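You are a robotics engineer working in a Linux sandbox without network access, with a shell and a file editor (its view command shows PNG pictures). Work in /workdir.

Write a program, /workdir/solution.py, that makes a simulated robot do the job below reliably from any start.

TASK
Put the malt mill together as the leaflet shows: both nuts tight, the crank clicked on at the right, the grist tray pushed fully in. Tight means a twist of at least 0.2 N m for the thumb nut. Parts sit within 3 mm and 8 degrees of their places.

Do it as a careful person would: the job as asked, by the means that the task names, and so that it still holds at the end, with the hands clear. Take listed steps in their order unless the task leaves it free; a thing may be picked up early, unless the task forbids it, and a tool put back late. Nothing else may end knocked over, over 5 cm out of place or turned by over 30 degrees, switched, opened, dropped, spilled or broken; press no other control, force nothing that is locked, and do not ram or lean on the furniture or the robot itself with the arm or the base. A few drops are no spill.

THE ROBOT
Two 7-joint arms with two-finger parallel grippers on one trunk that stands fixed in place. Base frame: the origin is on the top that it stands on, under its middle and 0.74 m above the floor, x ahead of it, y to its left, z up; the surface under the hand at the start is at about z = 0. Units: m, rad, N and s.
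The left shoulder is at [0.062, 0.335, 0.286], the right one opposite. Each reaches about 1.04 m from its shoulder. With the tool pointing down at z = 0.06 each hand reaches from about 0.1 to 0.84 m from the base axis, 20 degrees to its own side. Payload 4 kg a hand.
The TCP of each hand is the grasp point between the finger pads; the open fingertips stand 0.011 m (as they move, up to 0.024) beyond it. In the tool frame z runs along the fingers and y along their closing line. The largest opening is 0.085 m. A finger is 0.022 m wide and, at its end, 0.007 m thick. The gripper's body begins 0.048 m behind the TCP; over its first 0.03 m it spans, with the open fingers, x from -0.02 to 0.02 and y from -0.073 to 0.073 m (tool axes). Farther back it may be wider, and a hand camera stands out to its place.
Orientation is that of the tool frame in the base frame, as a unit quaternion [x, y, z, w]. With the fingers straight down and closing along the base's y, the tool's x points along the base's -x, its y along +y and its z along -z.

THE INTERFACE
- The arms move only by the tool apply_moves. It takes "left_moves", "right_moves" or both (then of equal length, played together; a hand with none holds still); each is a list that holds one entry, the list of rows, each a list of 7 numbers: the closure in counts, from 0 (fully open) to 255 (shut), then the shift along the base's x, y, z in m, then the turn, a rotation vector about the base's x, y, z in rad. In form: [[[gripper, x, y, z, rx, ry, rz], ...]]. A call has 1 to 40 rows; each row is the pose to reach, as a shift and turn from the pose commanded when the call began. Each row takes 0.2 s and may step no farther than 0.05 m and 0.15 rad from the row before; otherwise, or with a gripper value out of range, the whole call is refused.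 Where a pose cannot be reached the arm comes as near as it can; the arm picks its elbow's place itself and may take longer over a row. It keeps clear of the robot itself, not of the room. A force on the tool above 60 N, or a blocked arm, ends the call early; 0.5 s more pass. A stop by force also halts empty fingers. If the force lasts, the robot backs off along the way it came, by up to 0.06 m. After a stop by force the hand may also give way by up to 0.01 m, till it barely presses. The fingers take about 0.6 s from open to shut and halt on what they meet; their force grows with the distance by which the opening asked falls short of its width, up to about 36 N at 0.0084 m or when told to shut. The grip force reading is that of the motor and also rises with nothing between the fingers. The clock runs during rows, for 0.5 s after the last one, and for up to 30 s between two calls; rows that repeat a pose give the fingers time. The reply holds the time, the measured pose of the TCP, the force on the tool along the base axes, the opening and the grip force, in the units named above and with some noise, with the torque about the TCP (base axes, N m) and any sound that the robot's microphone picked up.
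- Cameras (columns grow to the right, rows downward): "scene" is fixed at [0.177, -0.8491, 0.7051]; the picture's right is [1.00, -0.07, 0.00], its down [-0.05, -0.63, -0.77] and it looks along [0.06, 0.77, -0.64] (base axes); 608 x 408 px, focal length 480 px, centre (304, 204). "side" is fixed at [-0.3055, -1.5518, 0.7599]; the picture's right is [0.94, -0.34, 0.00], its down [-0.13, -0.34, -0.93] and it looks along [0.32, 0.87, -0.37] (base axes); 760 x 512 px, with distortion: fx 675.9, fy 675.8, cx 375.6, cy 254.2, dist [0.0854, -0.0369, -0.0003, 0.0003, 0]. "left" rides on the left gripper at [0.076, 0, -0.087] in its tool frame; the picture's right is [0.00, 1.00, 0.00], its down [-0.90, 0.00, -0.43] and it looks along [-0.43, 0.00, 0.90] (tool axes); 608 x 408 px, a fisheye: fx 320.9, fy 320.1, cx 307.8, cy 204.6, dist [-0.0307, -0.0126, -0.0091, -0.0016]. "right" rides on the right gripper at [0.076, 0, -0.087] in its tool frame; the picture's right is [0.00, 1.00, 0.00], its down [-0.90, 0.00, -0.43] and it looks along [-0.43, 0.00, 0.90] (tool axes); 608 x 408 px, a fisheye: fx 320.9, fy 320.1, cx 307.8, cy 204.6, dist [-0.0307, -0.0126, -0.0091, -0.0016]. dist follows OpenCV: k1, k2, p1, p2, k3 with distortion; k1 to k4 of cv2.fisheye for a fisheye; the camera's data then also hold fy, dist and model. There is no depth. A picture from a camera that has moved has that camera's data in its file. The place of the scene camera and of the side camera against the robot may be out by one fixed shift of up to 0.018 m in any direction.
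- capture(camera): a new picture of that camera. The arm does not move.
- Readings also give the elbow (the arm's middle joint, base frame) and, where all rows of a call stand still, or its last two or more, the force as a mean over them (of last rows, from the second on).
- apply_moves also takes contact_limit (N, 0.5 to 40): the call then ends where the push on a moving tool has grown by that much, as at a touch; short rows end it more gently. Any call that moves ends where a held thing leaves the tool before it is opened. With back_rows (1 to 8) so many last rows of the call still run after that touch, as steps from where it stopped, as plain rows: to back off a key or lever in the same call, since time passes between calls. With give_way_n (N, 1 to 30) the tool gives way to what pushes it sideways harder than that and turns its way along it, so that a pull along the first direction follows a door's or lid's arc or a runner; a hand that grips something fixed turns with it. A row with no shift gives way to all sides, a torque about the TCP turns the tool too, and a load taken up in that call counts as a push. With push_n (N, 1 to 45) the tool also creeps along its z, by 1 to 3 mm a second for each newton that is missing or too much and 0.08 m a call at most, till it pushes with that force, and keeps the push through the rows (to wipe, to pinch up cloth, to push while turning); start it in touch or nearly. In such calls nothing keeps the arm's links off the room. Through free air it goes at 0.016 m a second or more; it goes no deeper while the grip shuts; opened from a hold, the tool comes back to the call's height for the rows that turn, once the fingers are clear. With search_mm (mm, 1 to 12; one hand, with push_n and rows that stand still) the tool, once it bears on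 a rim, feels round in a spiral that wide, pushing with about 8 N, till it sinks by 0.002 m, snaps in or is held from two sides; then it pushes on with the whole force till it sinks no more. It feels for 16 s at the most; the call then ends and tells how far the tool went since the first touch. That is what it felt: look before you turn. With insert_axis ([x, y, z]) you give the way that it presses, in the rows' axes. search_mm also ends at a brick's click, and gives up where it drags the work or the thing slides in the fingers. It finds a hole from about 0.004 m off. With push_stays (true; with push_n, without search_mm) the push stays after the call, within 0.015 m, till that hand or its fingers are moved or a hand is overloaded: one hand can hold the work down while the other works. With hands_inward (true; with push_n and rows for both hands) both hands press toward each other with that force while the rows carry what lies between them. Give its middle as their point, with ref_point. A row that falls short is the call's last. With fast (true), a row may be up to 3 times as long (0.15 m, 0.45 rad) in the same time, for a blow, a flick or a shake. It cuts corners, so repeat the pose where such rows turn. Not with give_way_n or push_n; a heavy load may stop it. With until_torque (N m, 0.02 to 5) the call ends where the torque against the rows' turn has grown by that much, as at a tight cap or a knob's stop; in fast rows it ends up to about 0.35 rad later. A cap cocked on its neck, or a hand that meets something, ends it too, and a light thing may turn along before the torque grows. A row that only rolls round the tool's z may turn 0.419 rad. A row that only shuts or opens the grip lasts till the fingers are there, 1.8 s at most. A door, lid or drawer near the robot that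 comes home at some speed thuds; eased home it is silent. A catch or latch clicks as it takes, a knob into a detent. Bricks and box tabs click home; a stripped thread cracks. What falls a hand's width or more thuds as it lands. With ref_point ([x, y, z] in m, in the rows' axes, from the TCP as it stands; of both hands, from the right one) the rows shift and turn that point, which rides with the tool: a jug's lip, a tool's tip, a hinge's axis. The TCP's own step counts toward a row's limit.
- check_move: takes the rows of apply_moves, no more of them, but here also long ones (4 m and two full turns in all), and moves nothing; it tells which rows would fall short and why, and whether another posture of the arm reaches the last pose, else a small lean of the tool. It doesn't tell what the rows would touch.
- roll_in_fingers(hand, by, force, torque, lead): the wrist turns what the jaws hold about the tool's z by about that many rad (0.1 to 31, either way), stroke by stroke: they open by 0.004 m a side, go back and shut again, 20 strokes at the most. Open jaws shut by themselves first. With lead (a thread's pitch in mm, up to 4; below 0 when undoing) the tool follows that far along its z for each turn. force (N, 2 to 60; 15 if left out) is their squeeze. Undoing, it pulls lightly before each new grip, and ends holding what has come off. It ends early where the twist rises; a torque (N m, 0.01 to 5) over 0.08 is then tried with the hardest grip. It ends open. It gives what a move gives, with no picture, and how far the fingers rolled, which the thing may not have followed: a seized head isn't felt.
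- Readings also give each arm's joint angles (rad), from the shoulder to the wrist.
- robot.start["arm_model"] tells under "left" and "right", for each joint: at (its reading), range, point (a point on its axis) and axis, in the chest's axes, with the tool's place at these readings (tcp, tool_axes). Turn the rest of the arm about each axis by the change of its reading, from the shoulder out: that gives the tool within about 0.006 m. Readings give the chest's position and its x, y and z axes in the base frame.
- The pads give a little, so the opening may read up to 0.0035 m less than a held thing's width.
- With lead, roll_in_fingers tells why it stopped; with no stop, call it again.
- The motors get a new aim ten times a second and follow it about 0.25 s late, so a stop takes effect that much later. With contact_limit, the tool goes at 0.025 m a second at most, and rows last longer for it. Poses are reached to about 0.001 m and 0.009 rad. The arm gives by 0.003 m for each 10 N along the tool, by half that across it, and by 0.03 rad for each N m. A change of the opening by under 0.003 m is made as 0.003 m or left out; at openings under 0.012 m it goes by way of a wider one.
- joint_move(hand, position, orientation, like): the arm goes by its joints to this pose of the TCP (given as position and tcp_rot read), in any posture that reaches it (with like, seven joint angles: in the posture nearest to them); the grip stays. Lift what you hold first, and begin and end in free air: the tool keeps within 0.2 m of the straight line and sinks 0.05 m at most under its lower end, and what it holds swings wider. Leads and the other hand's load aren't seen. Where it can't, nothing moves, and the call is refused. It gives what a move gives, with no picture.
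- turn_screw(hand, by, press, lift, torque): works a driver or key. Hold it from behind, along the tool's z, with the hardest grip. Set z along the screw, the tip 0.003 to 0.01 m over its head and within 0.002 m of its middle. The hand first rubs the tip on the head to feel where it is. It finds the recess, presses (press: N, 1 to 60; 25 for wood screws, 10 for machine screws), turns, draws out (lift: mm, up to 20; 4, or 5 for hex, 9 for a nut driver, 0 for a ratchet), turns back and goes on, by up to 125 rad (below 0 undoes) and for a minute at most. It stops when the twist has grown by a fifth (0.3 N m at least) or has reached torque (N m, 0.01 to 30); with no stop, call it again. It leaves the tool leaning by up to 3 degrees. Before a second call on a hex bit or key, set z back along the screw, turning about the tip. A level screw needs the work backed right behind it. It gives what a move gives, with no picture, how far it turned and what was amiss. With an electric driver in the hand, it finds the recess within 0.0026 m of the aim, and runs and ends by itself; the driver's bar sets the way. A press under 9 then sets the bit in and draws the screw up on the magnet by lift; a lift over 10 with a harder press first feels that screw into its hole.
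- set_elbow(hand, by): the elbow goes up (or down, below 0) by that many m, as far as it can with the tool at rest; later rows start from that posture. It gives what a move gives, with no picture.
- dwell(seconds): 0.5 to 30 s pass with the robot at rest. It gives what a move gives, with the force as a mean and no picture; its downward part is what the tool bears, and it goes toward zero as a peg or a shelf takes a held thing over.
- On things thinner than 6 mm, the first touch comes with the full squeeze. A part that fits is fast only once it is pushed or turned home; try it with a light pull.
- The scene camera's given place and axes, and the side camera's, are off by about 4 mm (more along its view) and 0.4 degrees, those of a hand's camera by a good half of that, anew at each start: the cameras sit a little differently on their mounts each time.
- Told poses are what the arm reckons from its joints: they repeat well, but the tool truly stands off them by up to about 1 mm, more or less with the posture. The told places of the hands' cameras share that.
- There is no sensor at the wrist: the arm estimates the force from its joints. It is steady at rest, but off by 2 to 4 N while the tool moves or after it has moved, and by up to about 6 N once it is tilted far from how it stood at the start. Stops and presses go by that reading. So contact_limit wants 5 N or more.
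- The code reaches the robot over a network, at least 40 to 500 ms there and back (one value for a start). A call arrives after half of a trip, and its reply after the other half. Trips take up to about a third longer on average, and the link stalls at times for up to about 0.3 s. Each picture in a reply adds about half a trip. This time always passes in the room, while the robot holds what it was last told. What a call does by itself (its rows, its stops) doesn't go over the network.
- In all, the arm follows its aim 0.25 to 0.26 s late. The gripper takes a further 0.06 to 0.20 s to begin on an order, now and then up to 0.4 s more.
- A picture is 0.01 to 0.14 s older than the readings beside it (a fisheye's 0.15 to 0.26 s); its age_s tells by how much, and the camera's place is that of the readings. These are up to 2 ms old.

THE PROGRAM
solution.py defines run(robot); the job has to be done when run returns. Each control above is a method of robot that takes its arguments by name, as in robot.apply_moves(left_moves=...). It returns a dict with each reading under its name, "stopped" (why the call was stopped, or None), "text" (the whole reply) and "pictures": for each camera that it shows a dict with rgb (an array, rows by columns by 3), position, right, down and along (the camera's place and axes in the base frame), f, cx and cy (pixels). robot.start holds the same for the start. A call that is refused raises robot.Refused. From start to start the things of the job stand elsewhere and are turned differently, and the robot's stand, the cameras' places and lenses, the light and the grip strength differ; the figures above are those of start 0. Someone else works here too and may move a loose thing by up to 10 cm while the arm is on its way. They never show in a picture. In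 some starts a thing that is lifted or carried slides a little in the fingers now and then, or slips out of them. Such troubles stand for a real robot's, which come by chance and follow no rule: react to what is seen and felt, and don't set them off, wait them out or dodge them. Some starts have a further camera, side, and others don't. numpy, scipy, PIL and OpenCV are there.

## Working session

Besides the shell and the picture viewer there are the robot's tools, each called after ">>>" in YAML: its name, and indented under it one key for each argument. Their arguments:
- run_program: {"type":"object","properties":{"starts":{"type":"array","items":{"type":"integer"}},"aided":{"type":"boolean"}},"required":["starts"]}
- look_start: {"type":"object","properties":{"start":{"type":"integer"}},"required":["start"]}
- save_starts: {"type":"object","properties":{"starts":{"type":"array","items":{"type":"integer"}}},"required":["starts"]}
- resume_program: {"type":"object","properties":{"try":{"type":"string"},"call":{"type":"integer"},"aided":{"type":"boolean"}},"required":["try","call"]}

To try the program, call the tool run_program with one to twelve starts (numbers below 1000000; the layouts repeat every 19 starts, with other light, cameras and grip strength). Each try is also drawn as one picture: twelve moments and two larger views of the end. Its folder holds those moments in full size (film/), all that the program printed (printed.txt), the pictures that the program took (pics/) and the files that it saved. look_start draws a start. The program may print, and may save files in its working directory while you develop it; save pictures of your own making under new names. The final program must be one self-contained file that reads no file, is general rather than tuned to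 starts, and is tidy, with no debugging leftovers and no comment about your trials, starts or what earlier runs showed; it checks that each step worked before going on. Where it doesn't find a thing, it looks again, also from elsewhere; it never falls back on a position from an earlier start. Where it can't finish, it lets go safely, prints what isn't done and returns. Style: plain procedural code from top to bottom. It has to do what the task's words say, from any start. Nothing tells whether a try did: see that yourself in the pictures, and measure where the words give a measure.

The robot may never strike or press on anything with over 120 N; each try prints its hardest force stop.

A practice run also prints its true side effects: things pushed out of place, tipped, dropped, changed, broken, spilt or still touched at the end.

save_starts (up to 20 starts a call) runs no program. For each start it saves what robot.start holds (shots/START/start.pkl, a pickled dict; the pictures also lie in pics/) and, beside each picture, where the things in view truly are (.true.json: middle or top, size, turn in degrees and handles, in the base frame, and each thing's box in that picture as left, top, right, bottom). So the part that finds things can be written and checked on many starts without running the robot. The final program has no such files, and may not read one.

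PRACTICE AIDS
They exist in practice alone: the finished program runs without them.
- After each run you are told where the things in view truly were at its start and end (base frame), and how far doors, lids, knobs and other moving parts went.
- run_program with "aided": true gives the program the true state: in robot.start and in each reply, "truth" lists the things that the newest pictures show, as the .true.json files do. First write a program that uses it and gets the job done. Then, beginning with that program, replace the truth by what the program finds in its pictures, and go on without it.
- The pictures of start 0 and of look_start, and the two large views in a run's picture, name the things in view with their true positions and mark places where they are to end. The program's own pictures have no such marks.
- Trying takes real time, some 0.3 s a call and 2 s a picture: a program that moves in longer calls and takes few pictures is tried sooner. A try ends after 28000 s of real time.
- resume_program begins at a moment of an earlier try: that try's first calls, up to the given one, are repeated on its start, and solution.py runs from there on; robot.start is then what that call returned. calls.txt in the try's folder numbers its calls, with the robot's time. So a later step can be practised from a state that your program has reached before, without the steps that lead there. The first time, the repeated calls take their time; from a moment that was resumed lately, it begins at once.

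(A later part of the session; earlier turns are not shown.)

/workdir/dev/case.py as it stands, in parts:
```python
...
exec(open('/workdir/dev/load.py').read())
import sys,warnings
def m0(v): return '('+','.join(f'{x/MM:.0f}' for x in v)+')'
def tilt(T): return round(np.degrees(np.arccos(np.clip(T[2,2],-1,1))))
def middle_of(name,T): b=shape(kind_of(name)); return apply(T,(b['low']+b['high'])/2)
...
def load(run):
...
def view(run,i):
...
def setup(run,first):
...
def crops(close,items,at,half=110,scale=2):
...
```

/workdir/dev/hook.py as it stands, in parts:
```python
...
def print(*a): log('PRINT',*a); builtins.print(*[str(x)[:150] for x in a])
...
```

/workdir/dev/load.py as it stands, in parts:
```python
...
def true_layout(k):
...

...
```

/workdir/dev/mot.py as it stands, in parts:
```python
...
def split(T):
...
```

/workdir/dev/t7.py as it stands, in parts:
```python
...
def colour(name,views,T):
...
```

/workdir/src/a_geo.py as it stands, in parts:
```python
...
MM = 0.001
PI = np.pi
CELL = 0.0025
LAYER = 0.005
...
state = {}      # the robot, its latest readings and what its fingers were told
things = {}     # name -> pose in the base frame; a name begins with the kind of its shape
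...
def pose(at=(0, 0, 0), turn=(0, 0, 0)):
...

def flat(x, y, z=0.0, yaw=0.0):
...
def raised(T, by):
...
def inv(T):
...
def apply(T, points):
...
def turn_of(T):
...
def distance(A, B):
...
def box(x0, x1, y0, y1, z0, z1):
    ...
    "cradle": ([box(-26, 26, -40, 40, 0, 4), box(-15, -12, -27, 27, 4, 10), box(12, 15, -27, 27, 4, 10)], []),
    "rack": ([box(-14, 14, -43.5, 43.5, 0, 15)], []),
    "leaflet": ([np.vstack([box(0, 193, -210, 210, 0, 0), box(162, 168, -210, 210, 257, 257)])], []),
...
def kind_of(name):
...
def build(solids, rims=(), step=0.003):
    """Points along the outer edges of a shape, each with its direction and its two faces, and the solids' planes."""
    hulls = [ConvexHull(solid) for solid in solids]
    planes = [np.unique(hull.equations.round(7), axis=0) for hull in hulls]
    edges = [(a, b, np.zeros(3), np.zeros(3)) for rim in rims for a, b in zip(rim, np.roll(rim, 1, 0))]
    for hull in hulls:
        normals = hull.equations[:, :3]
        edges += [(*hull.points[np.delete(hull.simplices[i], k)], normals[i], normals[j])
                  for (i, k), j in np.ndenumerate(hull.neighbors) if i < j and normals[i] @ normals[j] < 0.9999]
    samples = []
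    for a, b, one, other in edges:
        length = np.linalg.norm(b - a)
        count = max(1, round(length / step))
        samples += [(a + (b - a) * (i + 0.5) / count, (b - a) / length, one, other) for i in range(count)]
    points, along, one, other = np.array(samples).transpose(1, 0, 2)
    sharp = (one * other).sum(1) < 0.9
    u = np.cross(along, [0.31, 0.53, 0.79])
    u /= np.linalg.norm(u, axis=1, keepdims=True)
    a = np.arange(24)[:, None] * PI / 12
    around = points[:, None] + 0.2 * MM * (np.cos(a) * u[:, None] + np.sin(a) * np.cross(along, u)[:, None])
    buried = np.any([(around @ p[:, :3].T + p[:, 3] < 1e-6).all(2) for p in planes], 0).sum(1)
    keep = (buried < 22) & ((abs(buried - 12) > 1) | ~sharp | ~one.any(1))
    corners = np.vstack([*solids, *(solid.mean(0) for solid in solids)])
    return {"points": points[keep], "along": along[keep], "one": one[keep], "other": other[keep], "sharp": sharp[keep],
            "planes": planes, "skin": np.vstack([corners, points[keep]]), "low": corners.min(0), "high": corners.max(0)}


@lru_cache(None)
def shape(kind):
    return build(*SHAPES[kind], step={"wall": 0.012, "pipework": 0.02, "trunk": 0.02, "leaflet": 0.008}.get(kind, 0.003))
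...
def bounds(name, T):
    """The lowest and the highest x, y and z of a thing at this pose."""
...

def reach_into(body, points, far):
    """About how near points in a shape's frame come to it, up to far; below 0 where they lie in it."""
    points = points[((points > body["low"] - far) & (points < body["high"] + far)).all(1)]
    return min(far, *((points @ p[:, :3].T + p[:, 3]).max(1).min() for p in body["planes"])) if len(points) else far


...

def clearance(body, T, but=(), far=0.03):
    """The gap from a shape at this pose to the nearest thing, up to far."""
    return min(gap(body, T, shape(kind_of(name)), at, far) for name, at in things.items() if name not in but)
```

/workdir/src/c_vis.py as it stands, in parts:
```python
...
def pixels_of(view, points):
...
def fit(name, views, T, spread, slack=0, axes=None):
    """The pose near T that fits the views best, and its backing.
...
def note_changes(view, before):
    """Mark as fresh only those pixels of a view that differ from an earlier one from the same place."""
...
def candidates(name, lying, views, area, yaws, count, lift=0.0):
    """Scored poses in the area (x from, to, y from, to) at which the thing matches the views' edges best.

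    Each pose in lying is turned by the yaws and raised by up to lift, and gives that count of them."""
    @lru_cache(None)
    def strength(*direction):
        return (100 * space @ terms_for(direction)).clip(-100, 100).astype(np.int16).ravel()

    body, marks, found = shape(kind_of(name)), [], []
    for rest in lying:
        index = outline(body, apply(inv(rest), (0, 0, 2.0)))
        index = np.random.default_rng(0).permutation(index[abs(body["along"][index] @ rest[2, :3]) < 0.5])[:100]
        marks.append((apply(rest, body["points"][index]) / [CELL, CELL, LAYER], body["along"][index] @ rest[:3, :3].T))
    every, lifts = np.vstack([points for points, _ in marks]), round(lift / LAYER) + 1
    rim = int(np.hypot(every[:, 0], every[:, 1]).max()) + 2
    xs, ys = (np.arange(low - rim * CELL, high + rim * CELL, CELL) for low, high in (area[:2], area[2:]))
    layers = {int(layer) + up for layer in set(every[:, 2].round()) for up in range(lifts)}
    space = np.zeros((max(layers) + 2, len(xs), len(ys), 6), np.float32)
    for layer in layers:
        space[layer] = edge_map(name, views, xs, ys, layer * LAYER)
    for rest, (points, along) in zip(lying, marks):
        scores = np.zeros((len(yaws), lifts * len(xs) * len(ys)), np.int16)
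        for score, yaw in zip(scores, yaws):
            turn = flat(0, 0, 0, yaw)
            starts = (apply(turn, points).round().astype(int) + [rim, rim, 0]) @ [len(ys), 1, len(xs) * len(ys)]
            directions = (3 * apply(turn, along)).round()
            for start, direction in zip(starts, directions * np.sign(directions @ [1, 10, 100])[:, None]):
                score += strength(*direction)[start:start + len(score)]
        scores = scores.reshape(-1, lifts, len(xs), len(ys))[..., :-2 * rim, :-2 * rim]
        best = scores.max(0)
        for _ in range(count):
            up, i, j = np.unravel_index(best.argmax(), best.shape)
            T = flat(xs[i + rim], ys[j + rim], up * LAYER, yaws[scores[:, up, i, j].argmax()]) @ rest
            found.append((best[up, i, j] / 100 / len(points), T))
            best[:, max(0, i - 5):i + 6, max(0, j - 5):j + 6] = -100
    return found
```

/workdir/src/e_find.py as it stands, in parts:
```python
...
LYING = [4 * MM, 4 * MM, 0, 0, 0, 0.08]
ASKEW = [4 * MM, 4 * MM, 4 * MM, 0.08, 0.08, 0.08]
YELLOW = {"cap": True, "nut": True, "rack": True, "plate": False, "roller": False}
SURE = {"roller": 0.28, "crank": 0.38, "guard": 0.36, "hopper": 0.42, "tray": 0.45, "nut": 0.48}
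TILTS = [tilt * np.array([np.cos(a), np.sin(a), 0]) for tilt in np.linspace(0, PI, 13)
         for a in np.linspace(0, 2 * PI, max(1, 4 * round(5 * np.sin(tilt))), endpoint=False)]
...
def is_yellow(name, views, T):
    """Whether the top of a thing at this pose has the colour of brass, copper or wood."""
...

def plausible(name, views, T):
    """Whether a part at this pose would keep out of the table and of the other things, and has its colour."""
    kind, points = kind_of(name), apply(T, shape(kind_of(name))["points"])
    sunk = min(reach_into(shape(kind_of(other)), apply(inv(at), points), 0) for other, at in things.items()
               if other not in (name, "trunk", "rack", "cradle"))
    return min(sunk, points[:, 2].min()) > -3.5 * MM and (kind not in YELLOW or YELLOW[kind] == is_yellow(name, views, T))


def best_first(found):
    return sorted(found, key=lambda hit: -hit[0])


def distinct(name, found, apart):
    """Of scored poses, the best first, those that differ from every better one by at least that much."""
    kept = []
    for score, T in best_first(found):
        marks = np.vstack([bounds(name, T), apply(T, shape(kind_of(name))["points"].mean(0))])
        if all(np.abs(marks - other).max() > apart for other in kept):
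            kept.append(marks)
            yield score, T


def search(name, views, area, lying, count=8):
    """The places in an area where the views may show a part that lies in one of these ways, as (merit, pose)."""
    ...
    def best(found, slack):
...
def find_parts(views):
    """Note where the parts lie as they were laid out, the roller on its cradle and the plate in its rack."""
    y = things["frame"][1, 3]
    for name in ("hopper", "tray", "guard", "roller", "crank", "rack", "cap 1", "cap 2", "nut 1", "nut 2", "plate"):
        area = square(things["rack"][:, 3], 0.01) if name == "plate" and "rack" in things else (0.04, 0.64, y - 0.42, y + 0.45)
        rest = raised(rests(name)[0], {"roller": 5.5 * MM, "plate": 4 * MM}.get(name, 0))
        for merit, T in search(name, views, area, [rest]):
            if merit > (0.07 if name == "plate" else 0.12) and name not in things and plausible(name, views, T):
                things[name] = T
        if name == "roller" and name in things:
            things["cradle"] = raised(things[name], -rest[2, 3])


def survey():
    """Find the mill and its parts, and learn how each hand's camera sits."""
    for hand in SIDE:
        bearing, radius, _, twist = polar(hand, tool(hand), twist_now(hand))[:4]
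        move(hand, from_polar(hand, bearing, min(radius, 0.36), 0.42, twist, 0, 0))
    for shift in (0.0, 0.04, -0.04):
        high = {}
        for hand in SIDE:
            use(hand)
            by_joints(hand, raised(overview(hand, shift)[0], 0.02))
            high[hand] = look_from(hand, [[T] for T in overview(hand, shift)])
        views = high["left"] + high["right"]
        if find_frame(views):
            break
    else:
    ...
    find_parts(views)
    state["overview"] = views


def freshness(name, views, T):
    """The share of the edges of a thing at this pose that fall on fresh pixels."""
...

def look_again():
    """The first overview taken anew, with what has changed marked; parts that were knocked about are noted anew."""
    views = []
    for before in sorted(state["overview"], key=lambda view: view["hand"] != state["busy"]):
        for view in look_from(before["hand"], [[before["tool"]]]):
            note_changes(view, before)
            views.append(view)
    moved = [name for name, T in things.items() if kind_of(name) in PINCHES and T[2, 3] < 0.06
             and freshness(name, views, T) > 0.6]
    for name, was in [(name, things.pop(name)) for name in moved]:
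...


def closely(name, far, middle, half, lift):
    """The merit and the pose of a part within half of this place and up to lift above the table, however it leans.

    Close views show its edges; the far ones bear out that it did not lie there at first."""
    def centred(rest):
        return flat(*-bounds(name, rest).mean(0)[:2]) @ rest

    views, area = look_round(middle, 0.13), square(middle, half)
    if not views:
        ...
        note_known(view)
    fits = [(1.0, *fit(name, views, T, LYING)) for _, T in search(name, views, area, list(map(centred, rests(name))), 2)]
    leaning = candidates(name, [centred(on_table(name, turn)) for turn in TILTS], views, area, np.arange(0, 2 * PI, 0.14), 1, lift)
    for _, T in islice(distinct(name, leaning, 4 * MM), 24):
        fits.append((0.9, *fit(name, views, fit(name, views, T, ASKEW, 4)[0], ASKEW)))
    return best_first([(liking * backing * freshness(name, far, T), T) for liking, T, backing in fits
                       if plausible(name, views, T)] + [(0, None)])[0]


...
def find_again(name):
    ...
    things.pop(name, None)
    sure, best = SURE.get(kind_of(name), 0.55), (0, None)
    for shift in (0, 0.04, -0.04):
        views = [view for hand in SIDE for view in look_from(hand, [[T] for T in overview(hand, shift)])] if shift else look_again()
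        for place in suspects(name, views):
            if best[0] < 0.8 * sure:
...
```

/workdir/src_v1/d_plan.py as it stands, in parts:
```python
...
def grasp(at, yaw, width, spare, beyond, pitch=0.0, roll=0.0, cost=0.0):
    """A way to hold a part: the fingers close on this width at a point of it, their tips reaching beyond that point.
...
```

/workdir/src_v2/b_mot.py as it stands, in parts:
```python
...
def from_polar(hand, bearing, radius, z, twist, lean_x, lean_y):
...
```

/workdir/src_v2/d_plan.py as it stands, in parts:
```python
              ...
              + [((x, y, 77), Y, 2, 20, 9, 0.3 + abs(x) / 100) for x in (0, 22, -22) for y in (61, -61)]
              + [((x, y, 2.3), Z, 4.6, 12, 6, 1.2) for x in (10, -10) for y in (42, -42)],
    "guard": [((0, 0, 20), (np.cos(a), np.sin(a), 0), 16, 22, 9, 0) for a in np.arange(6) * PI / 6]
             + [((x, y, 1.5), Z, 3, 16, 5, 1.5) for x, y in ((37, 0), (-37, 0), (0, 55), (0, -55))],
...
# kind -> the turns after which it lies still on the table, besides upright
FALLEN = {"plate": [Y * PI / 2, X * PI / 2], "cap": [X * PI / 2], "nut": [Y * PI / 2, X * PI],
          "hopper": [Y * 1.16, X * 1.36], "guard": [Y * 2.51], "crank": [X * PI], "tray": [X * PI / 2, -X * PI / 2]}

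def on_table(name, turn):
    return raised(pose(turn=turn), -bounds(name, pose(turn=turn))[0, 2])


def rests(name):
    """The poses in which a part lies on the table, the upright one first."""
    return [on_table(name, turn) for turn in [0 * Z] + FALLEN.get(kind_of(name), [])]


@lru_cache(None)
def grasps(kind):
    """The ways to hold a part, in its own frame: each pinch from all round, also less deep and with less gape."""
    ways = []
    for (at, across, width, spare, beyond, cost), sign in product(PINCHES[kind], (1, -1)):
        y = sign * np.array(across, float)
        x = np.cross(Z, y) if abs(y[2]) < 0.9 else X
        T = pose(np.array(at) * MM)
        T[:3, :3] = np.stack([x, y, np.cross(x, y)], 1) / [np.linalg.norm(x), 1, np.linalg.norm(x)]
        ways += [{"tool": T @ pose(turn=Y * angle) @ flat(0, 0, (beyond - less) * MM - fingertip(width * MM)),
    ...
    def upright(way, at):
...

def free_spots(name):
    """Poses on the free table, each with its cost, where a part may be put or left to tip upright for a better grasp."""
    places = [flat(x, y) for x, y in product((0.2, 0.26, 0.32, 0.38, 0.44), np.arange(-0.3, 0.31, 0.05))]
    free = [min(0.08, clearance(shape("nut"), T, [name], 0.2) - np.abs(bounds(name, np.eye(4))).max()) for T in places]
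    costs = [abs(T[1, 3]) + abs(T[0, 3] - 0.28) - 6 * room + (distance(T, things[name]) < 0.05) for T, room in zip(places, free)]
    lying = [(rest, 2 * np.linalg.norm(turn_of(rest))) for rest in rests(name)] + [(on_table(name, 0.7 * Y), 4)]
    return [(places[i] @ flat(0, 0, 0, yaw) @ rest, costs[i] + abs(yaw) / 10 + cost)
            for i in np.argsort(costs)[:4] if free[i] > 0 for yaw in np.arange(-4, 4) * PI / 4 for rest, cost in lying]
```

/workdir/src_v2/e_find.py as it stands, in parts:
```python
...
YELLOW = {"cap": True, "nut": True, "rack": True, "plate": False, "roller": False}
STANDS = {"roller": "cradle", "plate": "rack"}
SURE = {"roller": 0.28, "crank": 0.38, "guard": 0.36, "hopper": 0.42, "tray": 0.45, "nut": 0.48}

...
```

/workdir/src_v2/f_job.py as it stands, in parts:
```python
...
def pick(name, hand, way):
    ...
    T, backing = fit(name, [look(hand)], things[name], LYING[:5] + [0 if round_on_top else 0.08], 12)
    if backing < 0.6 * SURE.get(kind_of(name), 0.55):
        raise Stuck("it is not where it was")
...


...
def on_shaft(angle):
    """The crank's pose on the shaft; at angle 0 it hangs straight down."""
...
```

View /workdir/pics/v.png

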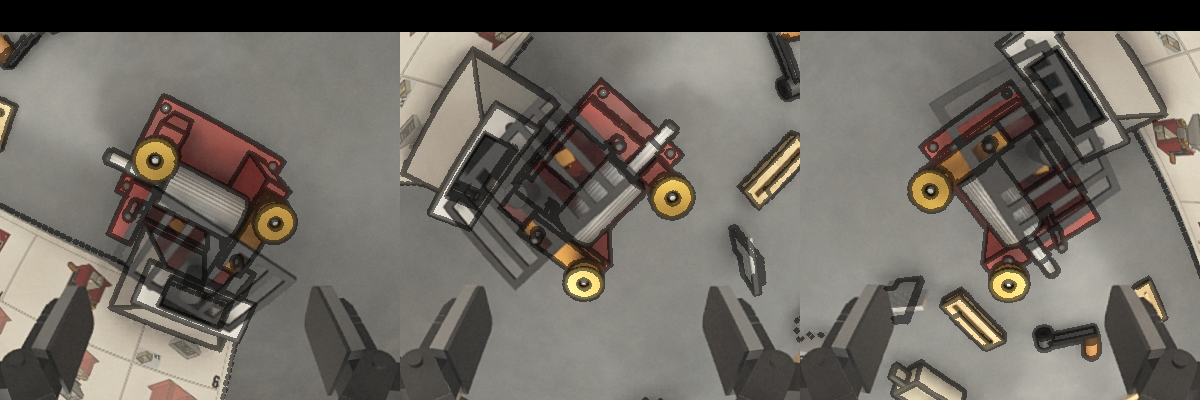

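```bash
cd /workdir; python - <<'E'
p='src/c_vis.py'; s=open(p).read()
s=s.replace('''        index = np.random.default_rng(0).permutation(index[abs(body["along"][index] @ rest[2, :3]) < 0.5])[:100]
        marks.append((apply(rest, body["points"][index]) / [CELL, CELL, LAYER], body["along"][index] @ rest[:3, :3].T))
    every, lifts = np.vstack([points for points, _ in marks]), round(lift / LAYER) + 1
''','''        level = 1 - (body["along"][index] @ rest[2, :3]) ** 2
        index = index[np.argsort(-level * np.random.default_rng(0).uniform(0.3, 1, len(index)))[:100]]
        marks.append((apply(rest, body["points"][index]) / [CELL, CELL, LAYER], body["along"][index] @ rest[:3, :3].T))
        lengths.append(level.sum())
    every, lifts = np.vstack([points for points, _ in marks]), round(lift / LAYER) + 1
''')
s=s.replace("body, marks, found = shape(kind_of(name)), [], []","body, marks, lengths, found = shape(kind_of(name)), [], [], []")
s=s.replace("for rest, (points, along) in zip(lying, marks):","for rest, (points, along), length in zip(lying, marks, lengths):")
s=s.replace("found.append((best[up, i, j] / 100 / len(points), T))","found.append((best[up, i, j] / 100 / (along[:, :2] ** 2).sum() * np.sqrt(length / max(lengths)), T))")
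open(p,'w').write(s)

p='src/a_geo.py'; s=open(p).read()
i=s.index('def reach_into('); j=s.index('def clearance(')
s=s[:i]+'''def gaps(points, body, T, far):
    """About how far each point is from a shape at this pose, up to far; below 0 where it lies in it."""
    points, apart = apply(inv(T), points), np.full(len(points), float(far))
    near = ((points > body["low"] - far) & (points < body["high"] + far)).all(1)
    if near.any():
        apart[near] = np.min([(points[near] @ p[:, :3].T + p[:, 3]).max(1) for p in body["planes"]], 0).clip(None, far)
    return apart


def gap(one, A, other, B, far):
    """About how far two shapes at these poses are apart, up to far; below 0 where they overlap."""
    if distance(A, B) > one["radius"] + other["radius"] + far:
        return far
    return min(gaps(apply(A, one["skin"]), other, B, far).min(), gaps(apply(B, other["skin"]), one, A, far).min())


'''+s[j:]
s=s.replace('''"planes": planes, "skin": np.vstack([corners, points[keep]]), "low": corners.min(0), "high": corners.max(0)}''','''"planes": planes, "skin": np.vstack([corners, points[keep]]), "low": corners.min(0), "high": corners.max(0),
            "radius": np.linalg.norm(corners, axis=1).max()}''')
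open(p,'w').write(s)

p='src/d_plan.py'; s=open(p).read()
i=s.index('FALLEN = '); j=s.index('def on_table')
s=s[:i]+'''FALLEN = {"plate": [Y * PI / 2, X * PI / 2, X * PI], "cap": [X * PI / 2], "nut": [Y * PI / 2, X * PI],
          "hopper": [Y * 1.16, X * 1.36, X * PI], "guard": [Y * 2.53, X * 2.69], "crank": [X * PI],
          "tray": [X * PI / 2, -X * PI / 2, X * PI]}


'''+s[j:]
open(p,'w').write(s)

p='src/e_find.py'; s=open(p).read()
i=s.index('def plausible('); j=s.index('def best_first(')
s=s[:i]+'''def plausible(name, views, T):
    """Whether a part at this pose would keep out of the table and of the other things, and has its colour."""
    kind, points = kind_of(name), apply(T, shape(kind_of(name))["points"])
    sunk = min(gaps(points, shape(kind_of(other)), at, 0).min() for other, at in things.items()
               if other not in (name, STANDS.get(kind), "trunk", "leaflet"))
    return min(sunk, points[:, 2].min()) > -3.5 * MM and (kind not in YELLOW or YELLOW[kind] == is_yellow(name, views, T))


def lies_still(name, T):
    """Whether a part at this pose has its middle over the places where it touches the table or other things."""
    body, near = shape(kind_of(name)), 3.5 * MM
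    points = apply(T, body["skin"])
    touches = [points[points[:, 2] < near]]
    for other, at in things.items():
        corners = apply(at, shape(kind_of(other))["skin"])
        touches += [points[gaps(points, shape(kind_of(other)), at, near) < near], corners[gaps(corners, body, T, near) < near]]
    touches = np.float32(np.vstack(touches)[:, :2] / MM)
    return len(touches) > 0 and cv2.pointPolygonTest(cv2.convexHull(touches), points.mean(0)[:2] / MM, True) > -6


'''+s[j:]
s=s.replace('''SURE = {''','''STANDS = {"roller": "cradle", "plate": "rack"}
SURE = {''')
s=s.replace('''def look_again():
    """The first overview taken anew, with what has changed marked; parts that were knocked about are noted anew."""
    views = []
''','''def look_again(first):
    """The first overview taken anew, fresh only where it has changed and about these points.

    Parts that were knocked about are noted anew."""
    views = []
''')
s=s.replace('''            note_changes(view, before)
            views.append(view)
''','''            note_changes(view, before)
            cv2.fillConvexPoly(view["fresh"], cv2.convexHull(pixels_of(view, first).round().astype(np.int32)), 1)
            views.append(view)
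''')
s=s.replace('''    fits = [(1.0, *fit(name, views, T, LYING)) for _, T in search(name, views, area, list(map(centred, rests(name))), 2)]
    leaning = candidates(name, [centred(on_table(name, turn)) for turn in TILTS], views, area, np.arange(0, 2 * PI, 0.14), 1, lift)
    for _, T in islice(distinct(name, leaning, 4 * MM), 24):
        fits.append((0.9, *fit(name, views, fit(name, views, T, ASKEW, 4)[0], ASKEW)))
    return best_first([(liking * backing * freshness(name, far, T), T) for liking, T, backing in fits
                       if plausible(name, views, T)] + [(0, None)])[0]
''','''    lying = [T for _, T in search(name, views, area, list(map(centred, rests(name))), 2)]
    leaning = candidates(name, [centred(on_table(name, turn)) for turn in TILTS], views, area, np.arange(0, 2 * PI, 0.14), 1, lift)
    fits = [(1.0, *fit(name, views, T, LYING)) for T in lying]
    for T in lying[:3] + [T for _, T in islice(distinct(name, leaning, 4 * MM), 24)]:
        fits.append((0.9, *fit(name, views, fit(name, views, T, ASKEW, 4)[0], ASKEW)))
    return best_first([(liking * backing * freshness(name, far, T) * (1 if lies_still(name, T) else 0.7), T)
                       for liking, T, backing in fits if plausible(name, views, T)] + [(0, None)])[0]
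''')
s=s.replace("if shift else look_again()","if shift else look_again(first)")
s=s.replace('''    sure, best = SURE.get(kind_of(name), 0.55), (0, None)
    for shift''','''    sure, best = SURE.get(kind_of(name), 0.55), (0, None)
    first = (bounds(name, state["laid out"].get(name, things["trunk"])) + [[-5 * MM], [5 * MM]]) / MM
    first = box(*first.T.ravel())
    for shift''')
s=s.replace('''    state["overview"] = views
''','''    state.update({"overview": views, "laid out": dict(things)})
''')
open(p,'w').write(s)
E
cat > dev/cases.py <<'E'
# replays all closely() cases of some runs and judges them against the truth
exec(open('/workdir/dev/case.py').read().split("if __name__")[0])
part,of=int(sys.argv[1]),int(sys.argv[2]); n=0; seen=set()
for run in sys.argv[3:]:
    for c in load(run)[2]:
        if not c['close']: continue
        name=c['name']; mid,half,lift=c['place']; th=load(run)[0][c['close'][0]]['things']
        tr=[t for t in c['truth'] if all(np.linalg.norm(middle_of(o,T)-t[0])>0.008 for o,T in th.items() if kind_of(o)==kind_of(name))][-1:]
        inside=tr and np.abs(np.array(tr[0][0])-mid)[:2].max()<half+0.003 and (lift>0.1 or tr[0][0][2]<0.07)
        key=(run,name,m0(np.round(mid,2)),half,str(tr))
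        if key in seen or (not inside and os.environ.get('ONLY')): continue
        seen.add(key); n+=1
        if n%of!=part: continue
        c,close,far=setup(run,c['close'][0]); t0=time.time(); m,T=closely(name,far,*c['place'])
        ok=T is not None and tr and np.linalg.norm(middle_of(name,T)-tr[0][0])<0.005
        print(run[4:],c['close'][0],name,'mill' if lift>0.1 else '',f'{m:.2f}','ok' if ok else ('WRONG' if inside else 'absent'),*([] if ok or not inside or T is None else (m0(middle_of(name,T)),tilt(T),'truth',m0(tr[0][0]),tr[0][2])),flush=True)
E
sed -i 's/^import sys,warnings/import sys,warnings,os/' dev/case.py
export OMP_NUM_THREADS=1 OPENBLAS_NUM_THREADS=1; python dev/s1.py 023_start10{0,1,5,6} > /tmp/a.txt 2>&1 & python dev/s1.py 023_start10{8,9} 023_start110 025_start103 > /tmp/b.txt 2>&1; wait; cat /tmp/a.txt /tmp/b.txt
for i in 0 1; do python dev/cases.py $i 2 026_start110 026_start118 > /tmp/c$i.txt 2>&1 & done; wait; sort -k1,1 -k2,2n /tmp/c0.txt /tmp/c1.txt | sed 's/start//' | paste -sd'|' | fold -w 2000
```

```text
023_start100 23s ho27/8 tr29/7 gu32/7 ro20/10 cr22/5 ra41/7 ca43/0 ca41/9 nu48/0 nu38/0 pl16/0 le0/0 fr0/0
023_start101 21s ho36/6 tr30/12 gu30/11 ro16/8 cr31/0 ra45/0 ca45/0 ca39/0 nu51/0 nu48/0 pl16/0 le0/0 fr0/0
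023_start105 25s ho26/0 tr27/7 gu21/7 ro17/8 cr26/8 ra24/12 ca39/0 ca17/0 nu28/0 nu27/0 pl12/0 le0/0!ERR6 fr0/0
023_start106 23s ho31/6 tr32/8 gu31/10 ro16/10 cr26/6 ra40/12 ca41/0 ca39/0 nu43/0 nu42/0 pl16/0 le0/0 fr0/0
023_start108 24s ho30/7 tr34/8 gu40/7 ro16/8 cr27/9 ra40/13 ca42/0 ca41/0 nu46/0 nu44/0 pl17/0 le0/0 fr0/0
023_start109 23s ho19/7 tr33/5 gu34/7 ro17/8 cr30/10 ra47/12 ca48/0 ca39/8 nu47/0 nu46/0 pl17/0 le0/0 fr0/0
023_start110 22s ho26/7 tr27/6 gu43/10 ro18/10 cr24/13 ra34/13 ca45/0 ca41/0 nu45/0 nu41/0 pl17/0 le0/0 fr0/0
025_start103 23s ho30/7 tr30/5 gu26/8 ro20/8 cr31/6 ra38/15 ca45/0 ca44/0 nu45/0 nu43/0 pl17/0 le0/0 fr0/0
110 19 roller  0.29 ok|110 29 plate  0.61 ok|110 39 plate  0.63 ok|110 54 cap 1  0.71 ok|110 67 cap 2  0.63 ok|110 77 cap 2  0.58 ok|110 90 nut 1  0.77 ok|110 103 nut 2  0.62 ok|110 113 nut 2  0.68 ok|110 126 hopper  0.62 ok|110 129 hopper  0.62 ok|110 132 hopper  0.10 absent|110 135 hopper mill 0.10 absent|110 138 hopper  0.60 ok|110 151 hopper  0.63 ok|110 193 guard  0.48 ok|110 196 guard  0.49 ok|110 234 crank  0.47 ok|110 246 crank  0.43 ok|110 259 tray  0.47 ok|118 19 roller mill 0.01 absent|118 22 roller  0.00 absent|118 25 roller  0.05 ok|118 28 roller  0.05 ok|118 38 roller  0.35 ok|118 51 plate  0.16 absent|118 54 plate  0.55 ok|118 57 plate  0.11 absent|118 60 plate mill 0.00 absent|118 70 plate  0.22 absent|118 82 plate  0.52 ok|118 92 plate  0.23 absent|118 115 cap 1  0.17 absent|118 118 cap 1  0.39 absent|118 121 cap 1 mill 0.00 WRONG (327,121,229) 119 truth (424,75,35) 112|118 124 cap 1  0.40 WRONG (430,79,33) 76 truth (424,75,35) 112|118 134 cap 2  0.66 absent|118 147 nut 1  0.53 ok|118 166 nut 2  0.66 ok|118 179 hopper mill 0.22 ok|118 182 hopper  0.00 absent|118 185 hopper  0.00 absent|118 188 hopper  0.11 absent|118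 198 hopper  0.45 ok|118 211 hopper  0.05 absent|118 214 hopper  0.10 absent|118 217 hopper mill 0.05 absent|118 220 hopper  0.12 absent|118 223 hopper mill 0.31 ok|118 233 guard mill 0.34 WRONG (438,92,96) 165 truth (443,90,120) 15|118 236 guard  0.11 absent|118 239 guard  0.07 absent|118 242 guard  0.16 absent|118 245 guard mill 0.31 WRONG (437,92,96) 166 truth (443,90,120) 15|118 257 guard mill 0.07 WRONG (333,17,261) 103 truth (440,63,119) 15|118 260 guard  0.12 absent|118 263 guard  0.14 absent|118 266 guard  0.07 absent|118 269 guard mill 0.26 WRONG (435,66,95) 166 truth (440,63,119) 15
```

```bash
cd /workdir; python - <<'E'
p='src/d_plan.py'; s=open(p).read()
i=s.index('def on_table('); j=s.index('@lru_cache(None)\ndef grasps')
s=s[:i]+'''def on_table(name, turn):
    """A part after this turn, set on the table with its middle over the origin."""
    low, high = bounds(name, pose(turn=turn))
    return pose((*-(low + high)[:2] / 2, -low[2]), turn)


def rests(name):
    """The poses in which a part lies on the table, the upright one first."""
    return [on_table(name, turn) for turn in [0 * Z] + FALLEN.get(kind_of(name), [])]


def righted(name, T):
    """Of the poses that look the same as this one, the most upright."""
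    same = {"roller": [pose(turn=Y * a) for a in np.arange(48) * PI / 24], "cap": [pose((0, 0, 11.9 * MM), PI * X)]}
    return max([T] + [T @ turn for turn in same.get(kind_of(name), [])], key=lambda at: at[2, 2])


'''+s[j:]
i=s.index('def free_spots(')
s=s[:i]+'''def free_spots(name):
    """Poses on the free table, each with its cost, where a part may be put or left to tip upright for a better grasp."""
    places = [flat(x, y) for x, y in product(np.arange(0.16, 0.5, 0.03), np.arange(-0.36, 0.37, 0.03))]
    costs = [abs(T[1, 3]) + abs(T[0, 3] - 0.28) - 10 * clearance(shape("nut"), T, [name], 0.11)
             + (distance(T, things[name]) < 0.05) for T in places]
    best = []
    for i in np.argsort(costs):
        if len(best) < 4 and all(distance(places[i], places[j]) > 0.1 for j in best):
            best.append(i)
    lying = [(rest, 2 * np.linalg.norm(turn_of(rest))) for rest in rests(name)] + [(on_table(name, 0.7 * Y), 4)]
    spots = [(places[i] @ flat(0, 0, 0, yaw) @ rest, costs[i] + abs(yaw) / 10 + cost)
             for i, yaw, (rest, cost) in product(best, np.arange(-4, 4) * PI / 4, lying)]
    return [(T, cost) for T, cost in spots if clearance(shape(kind_of(name)), T, [name]) > 0.01]
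'''
s=s.replace('''              + [((x, y, 2.3), Z, 4.6, 12, 6, 1.2) for x in (10, -10) for y in (42, -42)],''','''              + [((x, y, 2.3), Z, 4.6, 12, 6, 1.2) for x in (10, -10) for y in (42, -42)]
              + [((0, y, 2.3), X, 36, 18, 5, 1) for y in (40, -40)],''')
open(p,'w').write(s)

p='src/e_find.py'; s=open(p).read()
s=s.replace('''    def centred(rest):
        return flat(*-bounds(name, rest).mean(0)[:2]) @ rest

''','')
s=s.replace("list(map(centred, rests(name)))","rests(name)").replace("[centred(on_table(name, turn)) for turn in TILTS]","[on_table(name, turn) for turn in TILTS]")
s=s.replace('''        fits.append((0.9, *fit(name, views, fit(name, views, T, ASKEW, 4)[0], ASKEW)))
''','''        T, backing = fit(name, views, fit(name, views, T, ASKEW, 4)[0], ASKEW)
        fits.append((0.85 + 0.05 * T[2, 2], righted(name, T), backing))
''')
s=s.replace('''            things["cradle"] = raised(things[name], -rest[2, 3])''','''            things["cradle"] = raised(things[name], -rest[2, 3])''')
open(p,'w').write(s)

p='src/a_geo.py'; s=open(p).read()
s=s.replace('''"rack": ([box(-14, 14, -43.5, 43.5, 0, 15)], []),''','''"rack": ([box(-14, 14, -43.5, 43.5, 0, 15)], [box(-3.5, 3.5, -36.5, 36.5, 15, 15)[[0, 2, 6, 4]]]),''')
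open(p,'w').write(s)
p='src/f_job.py'; s=open(p).read()
s=s.replace("if backing < 0.6 * SURE.get(kind_of(name), 0.55):","if backing < 0.55 * min(0.42, SURE.get(kind_of(name), 0.55)):")
open(p,'w').write(s)
E
cat > dev/c5.py <<'E'
exec(open('/workdir/dev/case.py').read().split("if __name__")[0])
c,close,far=setup('026_start118',118); m,T=closely('cap 1',far,*c['place']); print(m,m0(middle_of('cap',T)),tilt(T))
a=crops(close,[('rack',things['rack'])],c['place'][0],70,3); b=crops(close,[('cap 1',T)],c['place'][0],70,3)
c,close,far=setup('026_start118',115)
cv2.imwrite('pics/v.png',np.vstack([a,b,crops(close,[('cradle',things['cradle'])],things['cradle'][:3,3],70,3)]))
E
python dev/c5.py
```

```text
0.11010847699061764 (255,-62,19) 11
```

View /workdir/pics/v.png

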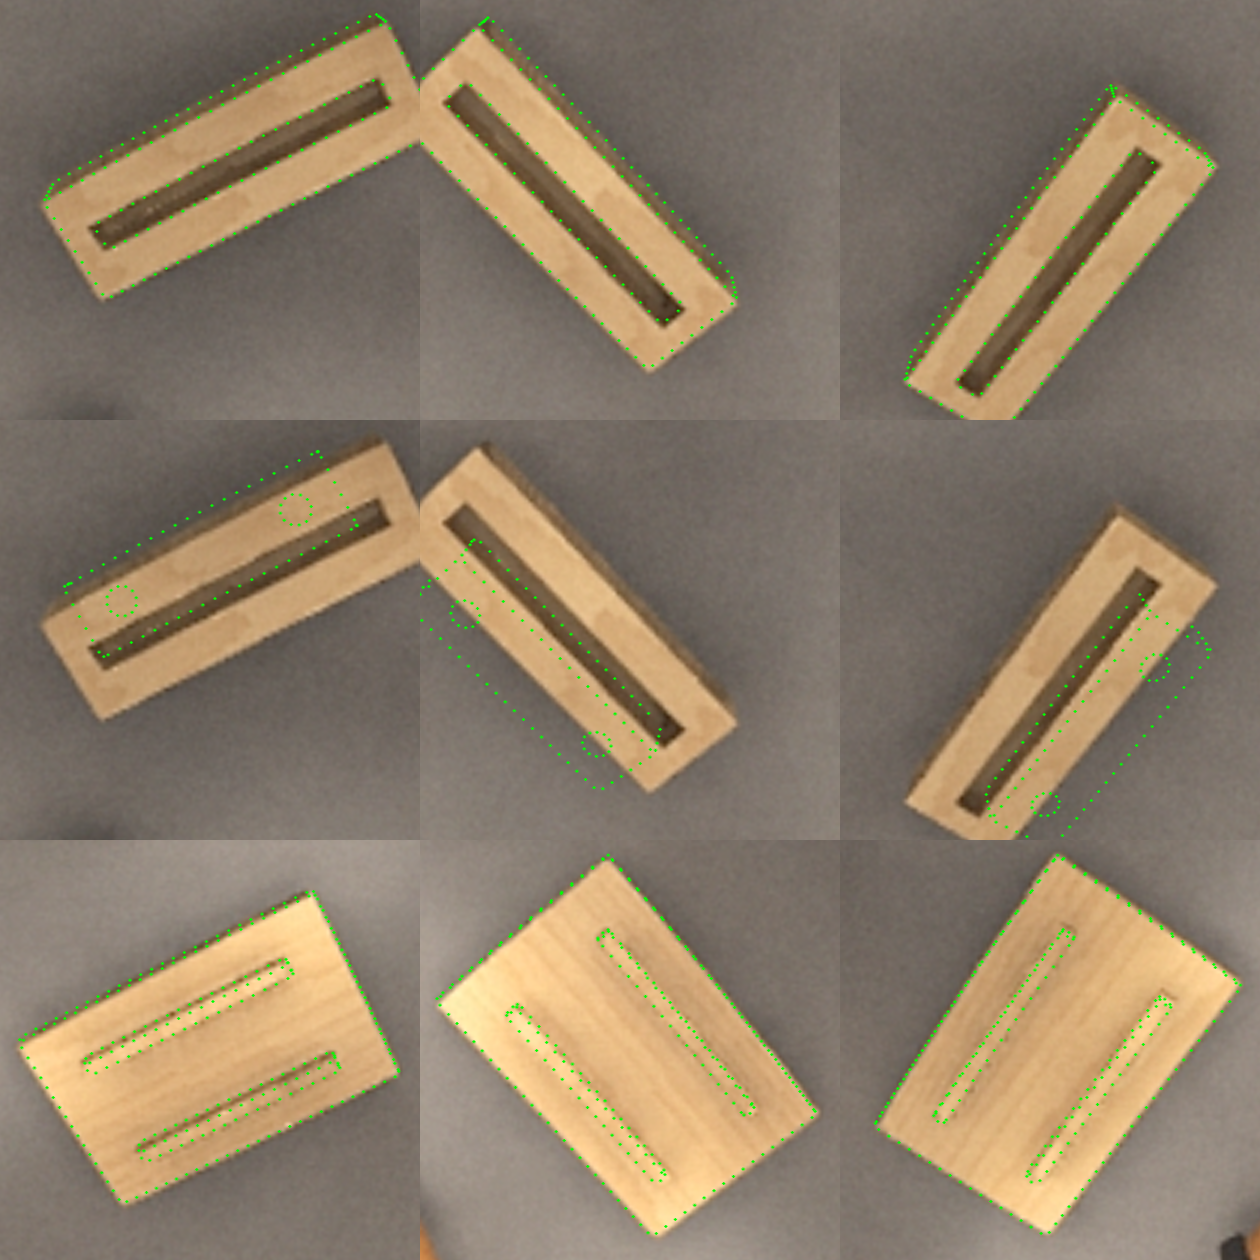

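```bash
cd /workdir; cat > dev/p1.py <<'E'
# offline planning for random fallen poses.  usage: p1.py seed count [kinds]
exec(open('/workdir/dev/load.py').read())
import sys
feasible=lambda *a:True; use=lambda h:None
def tilt(T): return round(np.degrees(np.arccos(np.clip(T[2,2],-1,1))))
def m0(v): return '('+','.join(f'{x/MM:.0f}' for x in v)+')'
class Done(Exception): pass
OUT=[]
def pick(name,hand,way): OUT.append(f"{hand[0]}w{way['width']/MM:.0f}l{180-tilt(things[name]@way['tool'])}")
def set_down(hand,spot):
    if 30<tilt(spot)<50: spot=flat(*spot[:2,3])@rests(NAME)[0]
    things[NAME]=spot; OUT.append(f'>{tilt(spot)}')
def insert(hand,goal,off,b=0): raise Done
def nudge(name,hand,poses,end): things[name]=end; OUT.append('drag')
rd={}
for h in SIDE:
    T=from_polar(h,0.95*SIDE[h],0.33,0.40,0.5,0,0); rd.update({f'{h}_position':T[:3,3],f'{h}_tcp_rot':Rotation.from_matrix(T[:3,:3]).as_quat(),f'{h}_width':OPEN,f'{h}_joint angles':[0,0,0,0,0,0,0.5]})
ORDER=[(s,n) for s,n in STEPS if s in(lower_in,click_on,slide_in)]
def scene(seed,kinds):
    global NAME
    rng=np.random.default_rng(seed); L=true_layout(int(rng.integers(19))); F=L['frame']; L['pipework']=F
    i=rng.choice([i for i,(s,n) in enumerate(ORDER) if not kinds or kind_of(n) in kinds]); step,NAME=ORDER[i]
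    for s,n in ORDER[:i]:
        L[n]=on_shaft.__call__(0) if 0 else L[n]
        if s is lower_in: L[n]=F@flat(*np.array(SEATS[kind_of(n)][0][n.endswith('2')])*MM)
        else: L[n]=F@pose((0,-0.055,0.0915),(0,PI/2,0))
    things.clear(); things.update(L); state.update(readings=rd,busy='right',load=None)
    R=rests(NAME); k=int(rng.integers(len(R))); body=shape(kind_of(NAME)); a=L[NAME][:2,3]
    while 1:
        p=a+(F[:2,3]-a)*rng.uniform(0,1)+rng.normal(0,0.045,2); T=flat(*p,0,rng.uniform(-PI,PI))@R[k]
        if clearance(body,T,[NAME])>0 and p[0]>0.03: break
    if rng.uniform()<0.5:
        u=rng.normal(size=2); u*=0.002/np.linalg.norm(u)
        for _ in range(30):
            if clearance(body,flat(*u)@T,[NAME])<0: break
            T=flat(*u)@T
    things[NAME]=T; return step
if __name__=='__main__':
    seeds=range(int(sys.argv[1]),int(sys.argv[1])+int(sys.argv[2])); 
    for seed in seeds:
        step=scene(seed,sys.argv[3:]); T=things[NAME]; OUT.clear(); t0=time.time()
        near=min((gap(shape(kind_of(NAME)),T,shape(kind_of(o)),U,0.1),o) for o,U in things.items() if o!=NAME)
        try: step(NAME)
        except Done: r='ok'
        except Stuck as e: r='STUCK '+str(e)
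        print(seed,NAME,tilt(T),m0(bounds(NAME,T).mean(0)[:2]),f'{near[1]} {near[0]/MM:.0f}',' '.join(OUT),r,f'{time.time()-t0:.0f}s',flush=True)
E
export OMP_NUM_THREADS=1 OPENBLAS_NUM_THREADS=1; timeout 540 python dev/p1.py 0 70 > /tmp/a.txt 2>&1 & timeout 540 python dev/p1.py 1000 70 > /tmp/b.txt 2>&1; wait; cat /tmp/a.txt /tmp/b.txt | grep -c " ok "; cat /tmp/a.txt /tmp/b.txt | grep -v " ok "
```

```text
99
4 tray 180 (291,-372) pipework 49 rw8l0 >180 rw58l0 >180 rw58l0 >180 rw58l0 >180 STUCK no grasp serves for its seat 49s
16 nut 2 180 (267,3) frame 20 rw25l0 >180 rw25l0 >180 rw25l0 >180 rw25l0 >180 STUCK no grasp serves for its seat 78s
32 plate 180 (344,-140) frame 22 rw5l0 >180 rw71l0 >180 rw71l0 >180 rw71l0 >180 STUCK no grasp serves for its seat 88s
37 guard 145 (376,440) cap 1 100  STUCK no hand can take it 4s
41 tray 180 (327,-357) pipework 16 rw58l11 >180 rw58l0 >180 rw58l0 >180 rw58l0 >180 STUCK no grasp serves for its seat 46s
42 guard 145 (316,96) frame 0  STUCK no hand can take it 6s
43 hopper 66 (541,188) leaflet 0  STUCK no hand can take it 7s
1000 nut 2 180 (487,117) leaflet 5  STUCK no hand can take it 6s
1011 cap 1 0 (417,147) frame 0  STUCK no hand can take it 7s
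1013 guard 145 (474,130) leaflet 6  STUCK no hand can take it 5s
1014 nut 1 90 (383,63) frame 14  STUCK no hand can take it 3s
1020 nut 2 180 (303,-142) rack 12 rw25l0 >180 rw25l0 >180 rw25l0 >180 rw25l0 >180 STUCK no grasp serves for its seat 88s
1034 tray 180 (349,-242) cradle 20 rw8l0 >180 rw58l0 >180 rw58l0 >180 rw58l0 >180 STUCK no grasp serves for its seat 51s
1048 guard 154 (246,212) cap 1 100  STUCK no hand can take it 3s
```

```bash
cd /workdir; ls; ls src dev; wc -l src/*.py; cat solution.py
```

```text
dev
pics
runs
shots
solution.py
src
src_v1
src_v2
start0
dev:
__pycache__
base.py
c2.py
c3.py
c4.py
c5.py
cal10.pkl
cal19.pkl
cal20.pkl
cal21.pkl
cal22.pkl
cal23.pkl
cal24.pkl
cal25.pkl
cal26.pkl
cal27.pkl
case.py
cases.py
crop.py
crops.py
d1.py
digest.sh
drop.py
f1.py
f2.py
g1.py
hook.py
k2.py
kin.py
lay.py
load.py
mont.py
mot.py
p1.py
par_all.pkl
par_frame.pkl
pfit.py
r1.py
s1.py
s2.py
s3.py
show.py
stage.pkl
t1.py
t10.py
t11.py
t12.py
t13.py
t14.py
t15.py
t16.py
t17.py
t2.py
t3.py
t4.py
t5.py
t6.py
t7.py
t8.py
t9.py
tri.py
vis.py
x1.py
x2.py

src:
a_geo.py
b_mot.py
c_vis.py
d_plan.py
e_find.py
f_job.py
  230 src/a_geo.py
  227 src/b_mot.py
  255 src/c_vis.py
  152 src/d_plan.py
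  233 src/e_find.py
  318 src/f_job.py
 1415 total
exec(open('/workdir/dev/hook.py').read())
DROP={'roller','plate','cap 1','cap 2','nut 1','nut 2','hopper','guard','crank','tray'}; SEED=1
exec(open('/workdir/dev/drop.py').read())
```

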